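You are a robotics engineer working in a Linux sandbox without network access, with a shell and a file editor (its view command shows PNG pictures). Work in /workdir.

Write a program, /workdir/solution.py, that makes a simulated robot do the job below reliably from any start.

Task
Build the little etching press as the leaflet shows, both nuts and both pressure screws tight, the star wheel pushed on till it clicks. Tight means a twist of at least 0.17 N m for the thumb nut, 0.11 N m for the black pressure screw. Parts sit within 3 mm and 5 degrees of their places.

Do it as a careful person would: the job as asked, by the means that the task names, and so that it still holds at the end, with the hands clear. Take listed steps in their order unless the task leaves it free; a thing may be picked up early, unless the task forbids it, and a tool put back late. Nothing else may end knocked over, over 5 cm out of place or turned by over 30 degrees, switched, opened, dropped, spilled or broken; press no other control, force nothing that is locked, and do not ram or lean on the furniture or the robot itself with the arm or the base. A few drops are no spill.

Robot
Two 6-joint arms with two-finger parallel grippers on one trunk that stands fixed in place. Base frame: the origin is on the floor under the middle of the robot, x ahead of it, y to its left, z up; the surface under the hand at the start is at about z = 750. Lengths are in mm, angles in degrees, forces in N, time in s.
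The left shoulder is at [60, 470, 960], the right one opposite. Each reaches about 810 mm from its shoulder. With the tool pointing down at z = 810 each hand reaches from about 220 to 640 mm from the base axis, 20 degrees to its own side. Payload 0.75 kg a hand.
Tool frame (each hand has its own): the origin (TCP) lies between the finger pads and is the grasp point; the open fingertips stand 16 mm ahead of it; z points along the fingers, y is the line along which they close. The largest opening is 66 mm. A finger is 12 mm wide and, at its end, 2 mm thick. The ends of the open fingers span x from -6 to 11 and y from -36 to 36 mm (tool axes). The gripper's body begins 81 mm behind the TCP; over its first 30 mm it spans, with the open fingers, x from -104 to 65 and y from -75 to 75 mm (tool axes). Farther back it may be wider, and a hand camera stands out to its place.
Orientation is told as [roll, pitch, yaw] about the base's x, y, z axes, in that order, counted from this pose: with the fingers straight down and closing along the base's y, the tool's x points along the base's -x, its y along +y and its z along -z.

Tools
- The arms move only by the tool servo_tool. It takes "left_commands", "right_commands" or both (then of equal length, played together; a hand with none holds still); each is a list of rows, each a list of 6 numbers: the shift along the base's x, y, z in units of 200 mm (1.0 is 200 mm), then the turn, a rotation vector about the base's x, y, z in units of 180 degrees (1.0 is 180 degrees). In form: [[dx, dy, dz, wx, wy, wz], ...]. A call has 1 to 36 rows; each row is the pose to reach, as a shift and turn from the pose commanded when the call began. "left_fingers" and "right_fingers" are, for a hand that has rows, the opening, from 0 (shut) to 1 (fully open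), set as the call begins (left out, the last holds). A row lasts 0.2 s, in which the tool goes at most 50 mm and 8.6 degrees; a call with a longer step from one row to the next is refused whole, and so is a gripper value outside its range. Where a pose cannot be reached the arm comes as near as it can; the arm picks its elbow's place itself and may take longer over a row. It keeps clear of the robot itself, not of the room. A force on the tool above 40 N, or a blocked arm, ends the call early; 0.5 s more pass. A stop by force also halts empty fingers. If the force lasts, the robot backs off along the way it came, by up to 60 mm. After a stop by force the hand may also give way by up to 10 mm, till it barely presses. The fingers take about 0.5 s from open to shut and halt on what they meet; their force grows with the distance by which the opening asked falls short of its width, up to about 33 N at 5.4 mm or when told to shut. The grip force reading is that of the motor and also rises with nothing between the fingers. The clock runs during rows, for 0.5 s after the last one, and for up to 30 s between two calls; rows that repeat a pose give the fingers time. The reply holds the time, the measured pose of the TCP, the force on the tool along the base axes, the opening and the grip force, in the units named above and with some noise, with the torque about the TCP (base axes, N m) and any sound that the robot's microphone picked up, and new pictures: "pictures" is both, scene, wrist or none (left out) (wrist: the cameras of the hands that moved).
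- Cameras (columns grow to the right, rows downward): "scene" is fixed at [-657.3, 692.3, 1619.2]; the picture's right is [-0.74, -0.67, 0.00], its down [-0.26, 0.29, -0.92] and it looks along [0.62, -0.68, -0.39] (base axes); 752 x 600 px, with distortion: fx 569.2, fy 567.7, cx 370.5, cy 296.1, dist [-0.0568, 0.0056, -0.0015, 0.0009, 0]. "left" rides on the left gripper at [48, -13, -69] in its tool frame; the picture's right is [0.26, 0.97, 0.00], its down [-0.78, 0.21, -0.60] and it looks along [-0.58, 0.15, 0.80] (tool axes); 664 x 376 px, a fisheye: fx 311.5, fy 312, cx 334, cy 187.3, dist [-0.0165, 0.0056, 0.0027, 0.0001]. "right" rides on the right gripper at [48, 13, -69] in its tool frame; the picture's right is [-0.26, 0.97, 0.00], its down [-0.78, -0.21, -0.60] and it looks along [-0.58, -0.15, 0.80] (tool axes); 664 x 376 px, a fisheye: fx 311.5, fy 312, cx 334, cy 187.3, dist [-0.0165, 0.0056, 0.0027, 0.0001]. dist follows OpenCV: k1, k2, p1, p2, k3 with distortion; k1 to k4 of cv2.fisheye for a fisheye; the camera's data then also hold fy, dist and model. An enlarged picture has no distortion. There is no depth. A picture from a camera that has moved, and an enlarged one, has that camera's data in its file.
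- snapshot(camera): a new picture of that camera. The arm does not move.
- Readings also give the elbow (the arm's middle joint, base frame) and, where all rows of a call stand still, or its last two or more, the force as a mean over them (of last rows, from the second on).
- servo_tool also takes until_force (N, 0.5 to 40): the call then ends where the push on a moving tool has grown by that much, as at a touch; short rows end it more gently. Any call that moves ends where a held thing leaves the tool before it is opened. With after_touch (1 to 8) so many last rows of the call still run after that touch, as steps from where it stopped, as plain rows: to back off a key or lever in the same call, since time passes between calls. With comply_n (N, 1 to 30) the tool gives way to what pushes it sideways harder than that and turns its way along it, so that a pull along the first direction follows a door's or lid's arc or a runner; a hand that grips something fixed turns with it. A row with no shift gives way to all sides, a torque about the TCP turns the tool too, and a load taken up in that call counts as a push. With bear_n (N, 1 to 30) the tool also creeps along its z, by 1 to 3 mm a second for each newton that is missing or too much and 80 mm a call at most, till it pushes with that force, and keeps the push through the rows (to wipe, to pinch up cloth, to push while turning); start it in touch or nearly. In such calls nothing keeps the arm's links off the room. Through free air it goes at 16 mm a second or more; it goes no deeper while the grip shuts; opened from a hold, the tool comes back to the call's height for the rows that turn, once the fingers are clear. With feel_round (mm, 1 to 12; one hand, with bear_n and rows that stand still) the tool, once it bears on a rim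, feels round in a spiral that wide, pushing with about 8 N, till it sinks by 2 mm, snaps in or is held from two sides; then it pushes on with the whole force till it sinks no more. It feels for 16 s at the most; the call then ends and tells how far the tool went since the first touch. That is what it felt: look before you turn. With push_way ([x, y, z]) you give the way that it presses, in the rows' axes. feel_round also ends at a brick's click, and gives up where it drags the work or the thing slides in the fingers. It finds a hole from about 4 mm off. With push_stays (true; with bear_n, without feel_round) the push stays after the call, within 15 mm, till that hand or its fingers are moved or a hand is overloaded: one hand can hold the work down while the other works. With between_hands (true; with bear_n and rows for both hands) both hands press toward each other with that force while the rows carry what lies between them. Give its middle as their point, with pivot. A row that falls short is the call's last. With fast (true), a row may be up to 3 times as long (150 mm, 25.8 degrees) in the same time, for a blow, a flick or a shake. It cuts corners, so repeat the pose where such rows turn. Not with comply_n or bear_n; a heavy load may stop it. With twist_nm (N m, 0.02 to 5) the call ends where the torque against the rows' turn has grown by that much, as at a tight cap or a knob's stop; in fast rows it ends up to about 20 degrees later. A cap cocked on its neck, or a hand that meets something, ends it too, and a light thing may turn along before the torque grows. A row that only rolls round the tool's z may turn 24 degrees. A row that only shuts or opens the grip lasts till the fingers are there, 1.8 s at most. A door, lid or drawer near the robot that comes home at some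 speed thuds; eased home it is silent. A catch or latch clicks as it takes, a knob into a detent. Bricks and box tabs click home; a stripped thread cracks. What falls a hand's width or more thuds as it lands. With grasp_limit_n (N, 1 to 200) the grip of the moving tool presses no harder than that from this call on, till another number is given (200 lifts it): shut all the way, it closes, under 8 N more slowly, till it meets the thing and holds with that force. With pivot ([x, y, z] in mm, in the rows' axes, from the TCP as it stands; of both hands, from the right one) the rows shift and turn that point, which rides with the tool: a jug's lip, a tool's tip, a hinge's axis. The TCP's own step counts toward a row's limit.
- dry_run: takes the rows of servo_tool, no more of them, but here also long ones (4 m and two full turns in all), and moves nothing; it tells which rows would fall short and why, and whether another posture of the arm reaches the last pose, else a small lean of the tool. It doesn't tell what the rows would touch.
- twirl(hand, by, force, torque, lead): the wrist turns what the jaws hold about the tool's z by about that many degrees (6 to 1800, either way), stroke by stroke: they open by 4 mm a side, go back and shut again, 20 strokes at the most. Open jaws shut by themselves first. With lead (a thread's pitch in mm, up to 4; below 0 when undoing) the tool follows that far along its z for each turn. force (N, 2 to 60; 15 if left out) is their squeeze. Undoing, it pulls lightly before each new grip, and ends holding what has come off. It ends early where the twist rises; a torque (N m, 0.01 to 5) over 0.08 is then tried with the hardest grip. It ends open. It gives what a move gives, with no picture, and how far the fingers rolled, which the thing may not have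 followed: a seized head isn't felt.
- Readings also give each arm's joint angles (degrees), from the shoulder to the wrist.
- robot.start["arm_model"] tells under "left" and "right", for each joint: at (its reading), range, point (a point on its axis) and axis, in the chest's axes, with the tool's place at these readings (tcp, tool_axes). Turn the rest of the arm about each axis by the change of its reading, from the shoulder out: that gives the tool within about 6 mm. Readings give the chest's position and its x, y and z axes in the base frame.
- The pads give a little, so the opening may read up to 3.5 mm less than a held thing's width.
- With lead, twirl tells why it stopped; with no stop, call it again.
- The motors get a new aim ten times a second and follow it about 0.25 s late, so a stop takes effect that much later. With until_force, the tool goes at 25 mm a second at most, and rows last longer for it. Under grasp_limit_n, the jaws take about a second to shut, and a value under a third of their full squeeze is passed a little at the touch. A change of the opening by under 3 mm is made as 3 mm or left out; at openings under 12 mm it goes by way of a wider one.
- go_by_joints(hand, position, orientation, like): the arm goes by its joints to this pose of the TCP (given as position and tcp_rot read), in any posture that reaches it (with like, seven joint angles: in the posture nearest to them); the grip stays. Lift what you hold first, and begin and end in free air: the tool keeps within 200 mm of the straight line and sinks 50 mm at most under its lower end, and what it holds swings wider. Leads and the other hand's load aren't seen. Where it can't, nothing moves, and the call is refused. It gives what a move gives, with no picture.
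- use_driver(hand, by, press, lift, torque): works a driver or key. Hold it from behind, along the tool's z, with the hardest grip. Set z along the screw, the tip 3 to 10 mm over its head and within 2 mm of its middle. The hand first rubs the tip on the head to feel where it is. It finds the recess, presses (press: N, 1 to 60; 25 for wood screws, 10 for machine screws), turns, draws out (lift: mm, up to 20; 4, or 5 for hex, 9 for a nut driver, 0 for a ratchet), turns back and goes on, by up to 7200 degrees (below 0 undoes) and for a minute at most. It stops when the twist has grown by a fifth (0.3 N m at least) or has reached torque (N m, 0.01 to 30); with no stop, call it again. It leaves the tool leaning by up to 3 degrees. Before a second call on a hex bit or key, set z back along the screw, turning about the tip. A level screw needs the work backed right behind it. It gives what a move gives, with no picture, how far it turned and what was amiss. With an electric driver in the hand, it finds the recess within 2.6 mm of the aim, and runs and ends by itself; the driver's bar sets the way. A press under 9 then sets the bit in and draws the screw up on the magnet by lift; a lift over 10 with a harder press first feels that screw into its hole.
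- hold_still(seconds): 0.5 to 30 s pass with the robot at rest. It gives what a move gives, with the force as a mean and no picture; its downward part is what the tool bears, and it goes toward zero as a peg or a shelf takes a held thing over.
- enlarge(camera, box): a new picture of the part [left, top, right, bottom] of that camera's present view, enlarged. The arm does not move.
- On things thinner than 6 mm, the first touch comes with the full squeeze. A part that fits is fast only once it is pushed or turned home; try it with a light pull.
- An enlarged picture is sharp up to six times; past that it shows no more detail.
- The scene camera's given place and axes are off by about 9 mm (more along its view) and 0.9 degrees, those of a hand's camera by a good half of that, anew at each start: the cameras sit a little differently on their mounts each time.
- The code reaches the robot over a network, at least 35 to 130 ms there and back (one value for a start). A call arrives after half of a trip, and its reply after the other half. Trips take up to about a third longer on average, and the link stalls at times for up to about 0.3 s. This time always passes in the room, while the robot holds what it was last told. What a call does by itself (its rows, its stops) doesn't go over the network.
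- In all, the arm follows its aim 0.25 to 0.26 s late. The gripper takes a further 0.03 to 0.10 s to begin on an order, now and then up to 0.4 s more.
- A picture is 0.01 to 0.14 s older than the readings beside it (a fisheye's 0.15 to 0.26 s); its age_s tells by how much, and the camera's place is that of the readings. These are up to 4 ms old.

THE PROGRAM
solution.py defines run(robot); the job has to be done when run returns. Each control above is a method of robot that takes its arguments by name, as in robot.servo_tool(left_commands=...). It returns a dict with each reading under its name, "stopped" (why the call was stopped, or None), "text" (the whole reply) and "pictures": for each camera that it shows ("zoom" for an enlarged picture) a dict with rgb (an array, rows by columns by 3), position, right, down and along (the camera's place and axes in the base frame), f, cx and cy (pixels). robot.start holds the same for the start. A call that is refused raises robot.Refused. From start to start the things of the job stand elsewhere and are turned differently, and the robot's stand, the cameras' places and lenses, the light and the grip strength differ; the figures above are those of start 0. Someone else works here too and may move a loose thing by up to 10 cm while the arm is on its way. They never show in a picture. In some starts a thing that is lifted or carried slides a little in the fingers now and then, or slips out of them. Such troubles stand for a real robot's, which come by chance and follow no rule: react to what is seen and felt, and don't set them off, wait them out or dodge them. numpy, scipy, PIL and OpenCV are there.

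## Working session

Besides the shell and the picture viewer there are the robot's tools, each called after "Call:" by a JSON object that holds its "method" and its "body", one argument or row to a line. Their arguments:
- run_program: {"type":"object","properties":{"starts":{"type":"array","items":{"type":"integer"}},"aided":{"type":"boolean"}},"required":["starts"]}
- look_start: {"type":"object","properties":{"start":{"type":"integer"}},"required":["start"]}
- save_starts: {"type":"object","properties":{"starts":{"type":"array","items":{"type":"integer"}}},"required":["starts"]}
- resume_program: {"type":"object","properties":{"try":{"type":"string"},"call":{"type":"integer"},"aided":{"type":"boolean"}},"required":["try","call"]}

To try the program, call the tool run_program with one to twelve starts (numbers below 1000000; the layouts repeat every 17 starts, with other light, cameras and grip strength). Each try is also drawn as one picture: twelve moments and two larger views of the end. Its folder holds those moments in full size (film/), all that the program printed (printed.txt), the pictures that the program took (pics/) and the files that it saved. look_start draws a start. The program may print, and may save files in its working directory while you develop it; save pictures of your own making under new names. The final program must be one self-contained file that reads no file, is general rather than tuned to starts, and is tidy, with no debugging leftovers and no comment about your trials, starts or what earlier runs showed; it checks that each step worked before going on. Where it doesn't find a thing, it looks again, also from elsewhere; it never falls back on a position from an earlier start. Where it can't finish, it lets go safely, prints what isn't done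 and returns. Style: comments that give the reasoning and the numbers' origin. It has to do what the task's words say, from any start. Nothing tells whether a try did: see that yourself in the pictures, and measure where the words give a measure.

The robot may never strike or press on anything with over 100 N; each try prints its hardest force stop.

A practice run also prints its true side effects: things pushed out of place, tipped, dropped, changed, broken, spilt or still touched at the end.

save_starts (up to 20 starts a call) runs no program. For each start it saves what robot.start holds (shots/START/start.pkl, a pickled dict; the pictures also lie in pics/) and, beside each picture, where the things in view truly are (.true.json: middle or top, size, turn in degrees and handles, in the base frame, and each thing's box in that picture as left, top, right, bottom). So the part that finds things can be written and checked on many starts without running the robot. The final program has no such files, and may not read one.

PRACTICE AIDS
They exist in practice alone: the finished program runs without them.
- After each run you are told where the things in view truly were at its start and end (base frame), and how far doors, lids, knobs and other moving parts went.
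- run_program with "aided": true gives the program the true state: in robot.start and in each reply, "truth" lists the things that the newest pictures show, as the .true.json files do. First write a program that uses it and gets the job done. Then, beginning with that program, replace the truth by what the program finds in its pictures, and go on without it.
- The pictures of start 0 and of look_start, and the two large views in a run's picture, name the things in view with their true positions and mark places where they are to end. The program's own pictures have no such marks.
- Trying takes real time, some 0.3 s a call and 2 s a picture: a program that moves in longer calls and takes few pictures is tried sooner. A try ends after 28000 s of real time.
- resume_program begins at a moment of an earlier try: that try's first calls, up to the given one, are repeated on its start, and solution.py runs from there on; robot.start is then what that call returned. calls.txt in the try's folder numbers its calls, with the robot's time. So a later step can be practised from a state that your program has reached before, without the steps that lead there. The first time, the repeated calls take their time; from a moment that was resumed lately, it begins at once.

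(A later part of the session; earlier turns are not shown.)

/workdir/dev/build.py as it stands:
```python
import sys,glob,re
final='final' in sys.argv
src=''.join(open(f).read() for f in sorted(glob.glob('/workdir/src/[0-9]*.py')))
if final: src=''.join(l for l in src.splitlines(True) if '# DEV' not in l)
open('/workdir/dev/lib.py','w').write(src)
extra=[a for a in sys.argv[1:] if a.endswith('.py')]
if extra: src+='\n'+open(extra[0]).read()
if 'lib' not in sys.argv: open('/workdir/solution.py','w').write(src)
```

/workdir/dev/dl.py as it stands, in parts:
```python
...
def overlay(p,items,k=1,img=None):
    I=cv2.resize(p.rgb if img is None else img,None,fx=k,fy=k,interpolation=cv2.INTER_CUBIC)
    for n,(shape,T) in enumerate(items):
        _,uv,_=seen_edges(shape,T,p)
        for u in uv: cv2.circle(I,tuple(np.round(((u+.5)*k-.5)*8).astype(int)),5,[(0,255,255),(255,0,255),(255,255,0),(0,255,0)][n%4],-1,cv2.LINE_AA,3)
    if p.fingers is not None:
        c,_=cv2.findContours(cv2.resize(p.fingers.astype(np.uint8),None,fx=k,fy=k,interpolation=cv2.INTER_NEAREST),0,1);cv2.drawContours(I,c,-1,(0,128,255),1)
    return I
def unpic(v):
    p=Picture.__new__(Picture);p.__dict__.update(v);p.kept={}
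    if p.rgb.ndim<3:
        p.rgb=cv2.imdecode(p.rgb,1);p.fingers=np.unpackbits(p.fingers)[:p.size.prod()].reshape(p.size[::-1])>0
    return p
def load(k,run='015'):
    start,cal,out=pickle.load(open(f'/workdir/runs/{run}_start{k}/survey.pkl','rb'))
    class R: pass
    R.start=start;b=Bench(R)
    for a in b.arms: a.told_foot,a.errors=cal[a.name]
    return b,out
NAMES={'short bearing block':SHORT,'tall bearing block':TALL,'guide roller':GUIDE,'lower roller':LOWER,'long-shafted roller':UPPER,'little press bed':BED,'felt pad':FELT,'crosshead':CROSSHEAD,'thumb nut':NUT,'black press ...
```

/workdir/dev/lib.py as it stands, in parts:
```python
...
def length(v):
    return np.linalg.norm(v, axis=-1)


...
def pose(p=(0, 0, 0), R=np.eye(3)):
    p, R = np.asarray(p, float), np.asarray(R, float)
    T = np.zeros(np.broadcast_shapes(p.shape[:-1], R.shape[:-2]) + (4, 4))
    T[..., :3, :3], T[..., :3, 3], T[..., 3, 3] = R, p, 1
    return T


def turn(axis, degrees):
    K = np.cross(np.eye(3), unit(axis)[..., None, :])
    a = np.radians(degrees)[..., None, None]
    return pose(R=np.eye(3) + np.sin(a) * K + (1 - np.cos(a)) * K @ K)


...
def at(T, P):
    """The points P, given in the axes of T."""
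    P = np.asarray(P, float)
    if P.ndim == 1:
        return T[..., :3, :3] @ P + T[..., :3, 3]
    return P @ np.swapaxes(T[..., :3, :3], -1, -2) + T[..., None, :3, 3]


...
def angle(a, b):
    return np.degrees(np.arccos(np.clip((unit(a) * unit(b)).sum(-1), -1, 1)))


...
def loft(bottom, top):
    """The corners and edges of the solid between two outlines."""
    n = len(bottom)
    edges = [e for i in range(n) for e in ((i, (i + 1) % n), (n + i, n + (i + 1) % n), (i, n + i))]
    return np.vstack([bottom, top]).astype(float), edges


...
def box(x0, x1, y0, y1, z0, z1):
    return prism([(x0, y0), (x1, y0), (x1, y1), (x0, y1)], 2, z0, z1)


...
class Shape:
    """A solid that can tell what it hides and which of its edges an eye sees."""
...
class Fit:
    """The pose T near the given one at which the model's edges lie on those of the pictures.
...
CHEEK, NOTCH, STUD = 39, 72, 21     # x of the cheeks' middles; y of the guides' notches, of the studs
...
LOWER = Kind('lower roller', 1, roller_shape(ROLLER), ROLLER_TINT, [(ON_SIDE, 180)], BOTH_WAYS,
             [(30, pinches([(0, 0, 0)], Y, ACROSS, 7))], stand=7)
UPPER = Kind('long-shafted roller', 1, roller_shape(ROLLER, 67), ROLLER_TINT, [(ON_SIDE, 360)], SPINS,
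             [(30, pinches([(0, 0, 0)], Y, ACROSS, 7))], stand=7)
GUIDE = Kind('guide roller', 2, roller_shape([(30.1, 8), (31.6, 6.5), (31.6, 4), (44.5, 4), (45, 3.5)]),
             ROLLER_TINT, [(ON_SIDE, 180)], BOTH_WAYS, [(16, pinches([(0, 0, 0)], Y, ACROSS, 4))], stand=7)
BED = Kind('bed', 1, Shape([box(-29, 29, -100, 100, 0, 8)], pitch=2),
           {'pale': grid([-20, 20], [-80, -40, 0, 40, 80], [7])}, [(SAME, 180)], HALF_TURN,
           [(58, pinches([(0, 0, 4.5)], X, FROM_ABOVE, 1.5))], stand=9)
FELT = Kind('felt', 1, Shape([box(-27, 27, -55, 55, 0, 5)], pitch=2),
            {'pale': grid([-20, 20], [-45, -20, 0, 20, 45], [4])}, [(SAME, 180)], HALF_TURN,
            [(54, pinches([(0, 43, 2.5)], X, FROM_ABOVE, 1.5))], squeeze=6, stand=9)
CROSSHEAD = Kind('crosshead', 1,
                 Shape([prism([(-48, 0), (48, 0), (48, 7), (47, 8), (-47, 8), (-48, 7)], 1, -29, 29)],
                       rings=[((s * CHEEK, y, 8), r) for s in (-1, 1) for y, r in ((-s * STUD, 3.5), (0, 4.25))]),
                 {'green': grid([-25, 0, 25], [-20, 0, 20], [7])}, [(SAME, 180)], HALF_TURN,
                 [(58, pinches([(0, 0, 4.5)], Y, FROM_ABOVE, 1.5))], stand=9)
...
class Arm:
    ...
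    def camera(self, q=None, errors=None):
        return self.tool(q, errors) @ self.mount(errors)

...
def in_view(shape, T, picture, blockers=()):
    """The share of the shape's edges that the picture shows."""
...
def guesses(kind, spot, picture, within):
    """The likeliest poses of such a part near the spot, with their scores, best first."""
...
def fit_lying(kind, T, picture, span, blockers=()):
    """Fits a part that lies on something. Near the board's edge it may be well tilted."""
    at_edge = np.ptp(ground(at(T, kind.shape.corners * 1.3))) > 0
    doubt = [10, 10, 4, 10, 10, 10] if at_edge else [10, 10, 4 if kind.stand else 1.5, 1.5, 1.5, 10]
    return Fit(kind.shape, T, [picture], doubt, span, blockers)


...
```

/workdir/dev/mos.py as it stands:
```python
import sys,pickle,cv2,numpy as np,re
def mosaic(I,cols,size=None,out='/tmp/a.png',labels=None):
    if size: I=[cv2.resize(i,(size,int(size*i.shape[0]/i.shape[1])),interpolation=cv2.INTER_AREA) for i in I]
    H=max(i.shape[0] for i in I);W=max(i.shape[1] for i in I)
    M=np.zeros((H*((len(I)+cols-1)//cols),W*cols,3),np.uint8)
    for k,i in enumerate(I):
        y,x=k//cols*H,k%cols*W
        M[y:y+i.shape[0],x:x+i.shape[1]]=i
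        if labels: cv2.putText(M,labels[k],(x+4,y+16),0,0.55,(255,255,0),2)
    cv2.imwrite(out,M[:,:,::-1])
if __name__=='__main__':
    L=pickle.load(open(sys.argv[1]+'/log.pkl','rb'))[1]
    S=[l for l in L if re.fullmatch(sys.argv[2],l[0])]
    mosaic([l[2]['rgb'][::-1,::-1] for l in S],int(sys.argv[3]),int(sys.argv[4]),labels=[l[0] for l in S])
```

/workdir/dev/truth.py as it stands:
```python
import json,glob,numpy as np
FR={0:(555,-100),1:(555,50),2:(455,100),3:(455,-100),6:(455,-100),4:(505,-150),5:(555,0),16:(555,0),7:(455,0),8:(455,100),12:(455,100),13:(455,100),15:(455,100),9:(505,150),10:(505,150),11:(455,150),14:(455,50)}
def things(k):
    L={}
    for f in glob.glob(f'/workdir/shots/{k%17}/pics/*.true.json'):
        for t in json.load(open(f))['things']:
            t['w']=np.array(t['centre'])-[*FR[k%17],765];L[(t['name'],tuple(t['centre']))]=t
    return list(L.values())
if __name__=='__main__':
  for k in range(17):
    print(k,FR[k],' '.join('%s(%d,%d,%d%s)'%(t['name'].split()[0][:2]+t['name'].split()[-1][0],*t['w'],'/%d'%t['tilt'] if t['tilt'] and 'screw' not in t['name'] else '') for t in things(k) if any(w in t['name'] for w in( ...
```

View /tmp/a.png

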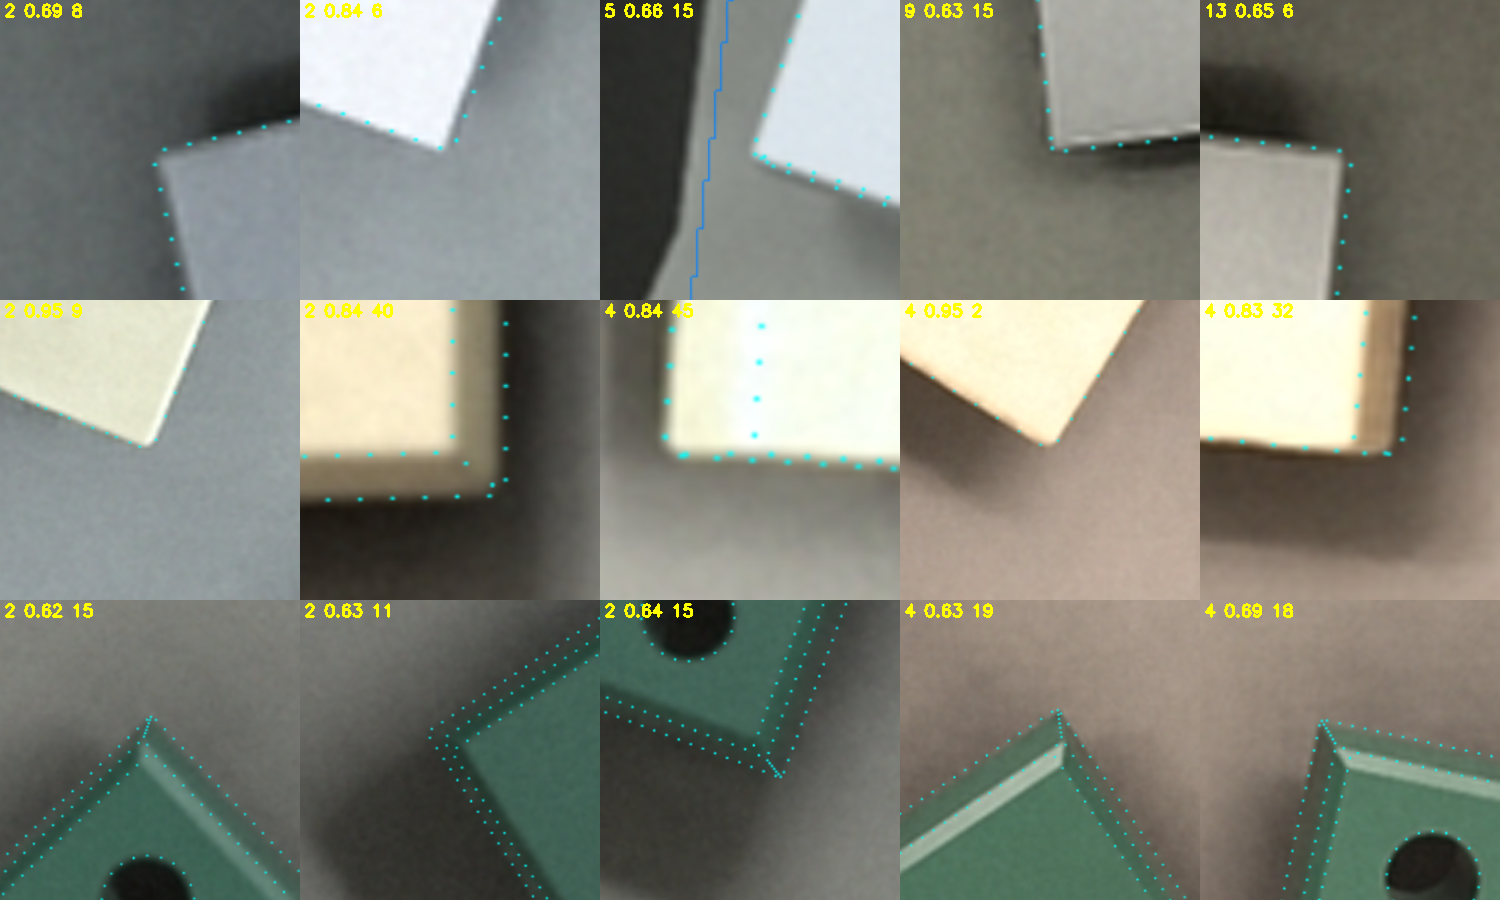

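```bash
cd /workdir/dev; python build.py lib; python - <<'E'
import truth
for t in truth.things(4):
    print({k:(v if k!='w' else v.round(1).tolist()) for k,v in t.items() if k not in('box',)})
E
cat > p4.py <<'E'
from dl import *
def rect(a,b,z): return [(-a,-b,z),(a,-b,z),(a,b,z),(-a,b,z)]
def slab(a,b,h,c,c0=0,**k):
    L=[rect(a-c0,b-c0,0)]*(c0>0)+[rect(a,b,c0),rect(a,b,h-c)]+[rect(a-c,b-c,h)]*(c>0)
    return Shape([loft(p,q) for p,q in zip(L,L[1:])],**k)
def bed(a,b,h,c,c0): return slab(a,b,h,c,c0,pitch=2)
def felt(a,b,h): return slab(a,b,h,0,0,pitch=2)
def cross(a,b,h,c,r1,r2): return slab(a,b,h,c,0,rings=[((s * CHEEK, y, h), r) for s in (-1, 1) for y, r in ((-s * STUD, r1), (0, r2))])
K,make,p={'bed':(BED,bed,[29,100,8,.8,.8]),'felt':(FELT,felt,[27,55,5]),'cross':(CROSSHEAD,cross,[48,29,8,1,3.5,4.25])}[sys.argv[1]]
D=[]
for k in (2,4,5,9,13,16):
    b,out=load(k)
    for h,pv,zs in out:
        for t,zv in zs:
            if NAMES[t['name']] is K:
                z=unpic(zv);w=t['w']-5*Z
                scores,poses=guesses(K,w,z,16)
                f=max([fit_lying(K,T,z,4) for T in poses[:4]],key=lambda f:f.evidence)
                if f.score>.5 and in_view(K.shape,f.T,z)>.9:
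                    m=at(f.T,K.shape.middle);e=z.camera[:3,3];m2=e+(m-e)*(w[2]-e[2])/(m[2]-e[2]);z.kept={}
                    yaw=np.degrees(np.arctan2(f.T[1,0],f.T[0,0]))
                    D.append([z,pose(m2)@turn(Z,yaw)@pose(-K.shape.middle),w])
D=D[::len(D)//20+1];print(len(D))
def cost(p):
    s=make(*p);return np.mean([Fit(s,T,[z],[3,3,.1,.1,.1,5],1.5).score for z,T,w in D])
p=np.array(p,float);best=cost(p)
for d in (.4,.2,.1):
    for i in range(len(p)):
        for sg in (1,-1):
            while True:
                q=p.copy();q[i]+=sg*d
                if q[i]<.1: break
                c=cost(q)
                if c<=best+.0005: break
                p,best=q,c
    print(p,best,flush=True)
s=make(*p)
print(np.array([at(Fit(s,T,[z],[10,10,4,1.5,1.5,10],3).T,s.middle)-w for z,T,w in D]).T)
E
(python p4.py bed > /tmp/b.txt &  python p4.py felt; wait; cat /tmp/b.txt; python p4.py cross)
```

```text
{'name': 'short bearing block', 'centre': [316.0, -9.0, 766.0], 'size': [28.0, 19.0, 12.0], 'yaw': 178.0, 'tilt': 0, 'foot_top_z': [760.0, 772.0], 'w': [-189.0, 141.0, 1.0]}
{'name': 'tall bearing block', 'centre': [307.0, -431.0, 773.0], 'size': [28.0, 19.0, 26.0], 'yaw': 57.0, 'tilt': 0, 'foot_top_z': [760.0, 786.0], 'w': [-198.0, -281.0, 8.0]}
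{'name': 'guide roller', 'centre': [430.0, 140.0, 775.0], 'size': [16.0, 16.0, 90.0], 'yaw': -90.0, 'tilt': 90, 'foot_top_z': [767.0, 783.0], 'w': [-75.0, 290.0, 10.0]}
{'name': 'short bearing block', 'centre': [418.0, 288.0, 756.0], 'size': [28.0, 19.0, 12.0], 'yaw': 82.0, 'tilt': 0, 'foot_top_z': [750.0, 762.0], 'w': [-87.0, 438.0, -9.0]}
{'name': 'tall bearing block', 'centre': [404.0, -174.0, 773.0], 'size': [28.0, 19.0, 26.0], 'yaw': 118.0, 'tilt': 0, 'foot_top_z': [760.0, 786.0], 'w': [-101.0, -24.0, 8.0]}
{'name': 'guide roller', 'centre': [430.0, 205.0, 775.0], 'size': [16.0, 16.0, 90.0], 'yaw': -90.0, 'tilt': 90, 'foot_top_z': [767.0, 783.0], 'w': [-75.0, 355.0, 10.0]}
{'name': 'lower roller', 'centre': [435.0, 50.0, 782.0], 'size': [30.0, 30.0, 92.0], 'yaw': -90.0, 'tilt': 90, 'foot_top_z': [767.0, 797.0], 'w': [-70.0, 200.0, 17.0]}
{'name': 'long-shafted roller', 'centre': [435.0, -350.0, 782.0], 'size': [30.0, 30.0, 113.0], 'yaw': -90.0, 'tilt': 90, 'foot_top_z': [767.0, 797.0], 'w': [-70.0, -200.0, 17.0]}
{'name': 'little press bed', 'centre': [560.0, 130.0, 773.0], 'size': [200.0, 58.0, 8.0], 'yaw': -90.0, 'tilt': 0, 'foot_top_z': [769.0, 777.0], 'w': [55.0, 280.0, 8.0]}
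{'name': 'felt pad', 'centre': [335.0, -150.0, 772.0], 'size': [110.0, 54.0, 5.0], 'yaw': -90.0, 'tilt': 0, 'foot_top_z': [769.0, 774.0], 'w': [-170.0, 0.0, 7.0]}
{'name': 'crosshead', 'centre': [450.0, -445.0, 773.0], 'size': [58.0, 96.0, 8.0], 'yaw': -90.0, 'tilt': 0, 'foot_top_z': [769.0, 777.0], 'w': [-55.0, -295.0, 8.0]}
{'name': 'thumb nut', 'centre': [383.0, -278.0, 767.0], 'size': [25.0, 25.0, 14.0], 'yaw': 75.0, 'tilt': 0, 'foot_top_z': [760.0, 774.0], 'w': [-122.0, -128.0, 2.0]}
{'name': 'thumb nut', 'centre': [306.0, -507.0, 767.0], 'size': [25.0, 25.0, 14.0], 'yaw': -109.0, 'tilt': 0, 'foot_top_z': [760.0, 774.0], 'w': [-199.0, -357.0, 2.0]}
{'name': 'black pressure screw', 'centre': [277.0, -574.0, 764.0], 'size': [28.0, 28.0, 49.0], 'yaw': -144.0, 'tilt': 90, 'foot_top_z': [746.0, 781.0], 'w': [-228.0, -424.0, -1.0]}
{'name': 'black pressure screw', 'centre': [482.0, -561.0, 766.0], 'size': [28.0, 28.0, 49.0], 'yaw': -158.0, 'tilt': 95, 'foot_top_z': [746.0, 785.0], 'w': [-23.0, -411.0, 1.0]}
{'name': 'little star wheel', 'centre': [562.0, -395.0, 778.0], 'size': [99.0, 99.0, 36.0], 'yaw': -90.0, 'tilt': 0, 'foot_top_z': [760.0, 796.0], 'w': [57.0, -245.0, 13.0]}
19
[27.  55.   4.2] 0.9274421458910356
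[27.  55.2  4. ] 0.9357218027315871
[27.  55.2  3.9] 0.9362927491748166
[[-0.01 -0.73 -0.32 -0.39  0.08 -0.94 -1.6   0.49 -0.18 -1.95 -0.47  0.54 -1.2  -0.3  -1.57 -0.08 -1.63 -1.35 -0.22]
 [ 0.01  0.65  1.04  1.55  0.18  0.39  1.53 -2.39 -0.07  1.86  0.92  0.05  0.14 -0.5  -0.83 -0.32 -0.7   1.24  1.75]
 [-0.7  -0.13 -1.3  -0.93 -0.58 -0.71 -1.08 -1.4  -0.93 -2.21 -1.56 -1.7  -0.88 -1.15 -0.88 -0.74 -0.1  -0.16 -0.83]]
9
15Traceback (most recent call last):
  File "/workdir/dev/p4.py", line 26, in <module>
    p=np.array(p,float);best=cost(p)
                             ~~~~^^^
  File "/workdir/dev/p4.py", line 25, in cost
    s=make(*p);return np.mean([Fit(s,T,[z],[3,3,.1,.1,.1,5],1.5).score for z,T,w in D])
  File "/workdir/dev/p4.py", line 6, in bed
    def bed(a,b,h,c,c0): return slab(a,b,h,c,c0,pitch=2)
                                ~~~~^^^^^^^^^^^^^^^^^^^^
  File "/workdir/dev/p4.py", line 4, in slab
    L=[rect(a-c0,b-c0,0)]*(c0>0)+[rect(a,b,c0),rect(a,b,h-c)]+[rect(a-c,b-c,h)]*(c>0)
      ~~~~~~~~~~~~~~~~~~~^^~~~~~
TypeError: can't multiply sequence by non-int of type 'numpy.bool'
Traceback (most recent call last):
  File "/workdir/dev/p4.py", line 26, in <module>
    p=np.array(p,float);best=cost(p)
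                             ~~~~^^^
  File "/workdir/dev/p4.py", line 25, in cost
    s=make(*p);return np.mean([Fit(s,T,[z],[3,3,.1,.1,.1,5],1.5).score for z,T,w in D])
  File "/workdir/dev/p4.py", line 8, in cross
    def cross(a,b,h,c,r1,r2): return slab(a,b,h,c,0,rings=[((s * CHEEK, y, h), r) for s in (-1, 1) for y, r in ((-s * STUD, r1), (0, r2))])
                                     ~~~~^^^^^^^^^^^^^^^^^^^^^^^^^^^^^^^^^^^^^^^^^^^^^^^^^^^^^^^^^^^^^^^^^^^^^^^^^^^^^^^^^^^^^^^^^^^^^^^^^^
  File "/workdir/dev/p4.py", line 4, in slab
    L=[rect(a-c0,b-c0,0)]*(c0>0)+[rect(a,b,c0),rect(a,b,h-c)]+[rect(a-c,b-c,h)]*(c>0)
                                                              ~~~~~~~~~~~~~~~~~^^~~~~
TypeError: can't multiply sequence by non-int of type 'numpy.bool'
```

```bash
cd /workdir/dev; sed -i 's/\*(c0>0)/*int(c0>0)/; s/\*(c>0)/*int(c>0)/; s/def felt(a,b,h): return slab(a,b,h,0,0,pitch=2)/def felt(a,b,h,c0): return slab(a,b,h,0,c0,pitch=2)/; s/\[27,55,5\]/[27,55,5,.8]/; s/w=t\[.w.\]-5\*Z$/w=t["w"]-5*Z-.5*Z*(K is FELT)/' p4.py
(python p4.py bed > /tmp/b.txt &  python p4.py felt; wait; cat /tmp/b.txt; python p4.py cross)
```

```text
19
[27.  55.   4.6  0.4] 0.9218635584451891
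[27.  55.2  4.4  0.4] 0.9371303238137773
[27.  55.2  4.4  0.4] 0.9371303238137773
[[-0.01 -0.89 -0.33 -0.32  0.08 -1.02 -1.79  0.57 -0.17 -3.08 -0.49  0.65 -1.26 -0.32 -1.69 -0.08 -1.71 -3.74 -0.24]
 [ 0.01  0.76  1.    1.2   0.18  0.39  1.68 -2.75 -0.08  3.55  0.92  0.04  0.13 -0.5  -0.98 -0.32 -1.16  4.85  1.69]
 [-0.44 -0.06 -1.09 -0.88 -0.33 -0.52 -1.04 -1.43 -0.64 -3.36 -1.39 -1.74 -0.68 -1.   -0.78 -0.49  0.1  -2.75 -0.64]]
9
[ 28.6 100.    8.8   0.4   1.6] 0.8928468988066469
[28.6 99.6  9.   0.2  1.6] 0.9074530613292899
[28.5 99.6  9.   0.1  1.6] 0.928443525591175
[[-0.16 -0.03  0.36 -0.13 -0.3  -0.33 -1.18 -0.38 -0.63]
 [ 0.08  0.57  1.34 -1.71  0.01  0.82  1.07 -0.41  0.09]
 [-0.28  0.88 -2.18  1.   -0.68 -0.14  0.52  0.58  0.61]]
15
[48.   29.    8.    1.    3.5   4.25] 0.7524763095891364
[48.2  29.    8.    1.    3.5   4.25] 0.7630890944543236
[48.2  29.1   7.9   1.    3.4   4.25] 0.769780207837941
[[ 0.54  2.33 -0.37 -0.53  0.54 -1.58 -0.62  0.19 -0.66  1.63 -0.08  0.19  1.09 -1.43 -1.4 ]
 [-0.72  1.72  0.1  -0.19 -0.38  1.96 -0.49 -0.85 -0.64  0.38  0.22  0.61  0.76  0.39  0.55]
 [-1.16 -3.84 -0.15 -0.22 -0.36 -1.16 -0.87  0.12 -0.52 -2.59 -0.27  0.82 -2.46 -3.41 -0.17]]
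```

```bash
cd /workdir/dev; cat > v1.py <<'E'
from dl import *
I=[];L=[]
for K,n in((LOWER,2),(UPPER,2),(GUIDE,2),(BED,1),(FELT,1),(CROSSHEAD,1)):
    c=[]
    for k in (2,4,5,9,13,16):
        b,out=load(k)
        for h,pv,zs in out:
            for t,zv in zs:
                if NAMES[t['name']] is K:
                    w=t['w']-5*Z;e=zv['camera'][:3,3]-w
                    c.append((-angle(e,Z)+length(e)/20,w,zv))
    c.sort(key=lambda x:x[0])
    for _,w,zv in c[:n]:
        z=unpic(zv);im=z.rgb.copy()
        if K in(LOWER,UPPER,GUIDE):
            w=w+[10.5*(K is UPPER),0,0]
            for s in(-1,1):
                B=Shape([box(s*20-4,s*20+4,-14,14,0,12)]);im=overlay(z,[(B,pose(w*[1,1,0]-5*Z))],img=im)
        I.append(im);L.append(K.name)
mosaic(I,3,520,labels=L)
E
python v1.py
```

```text
(no output)
```

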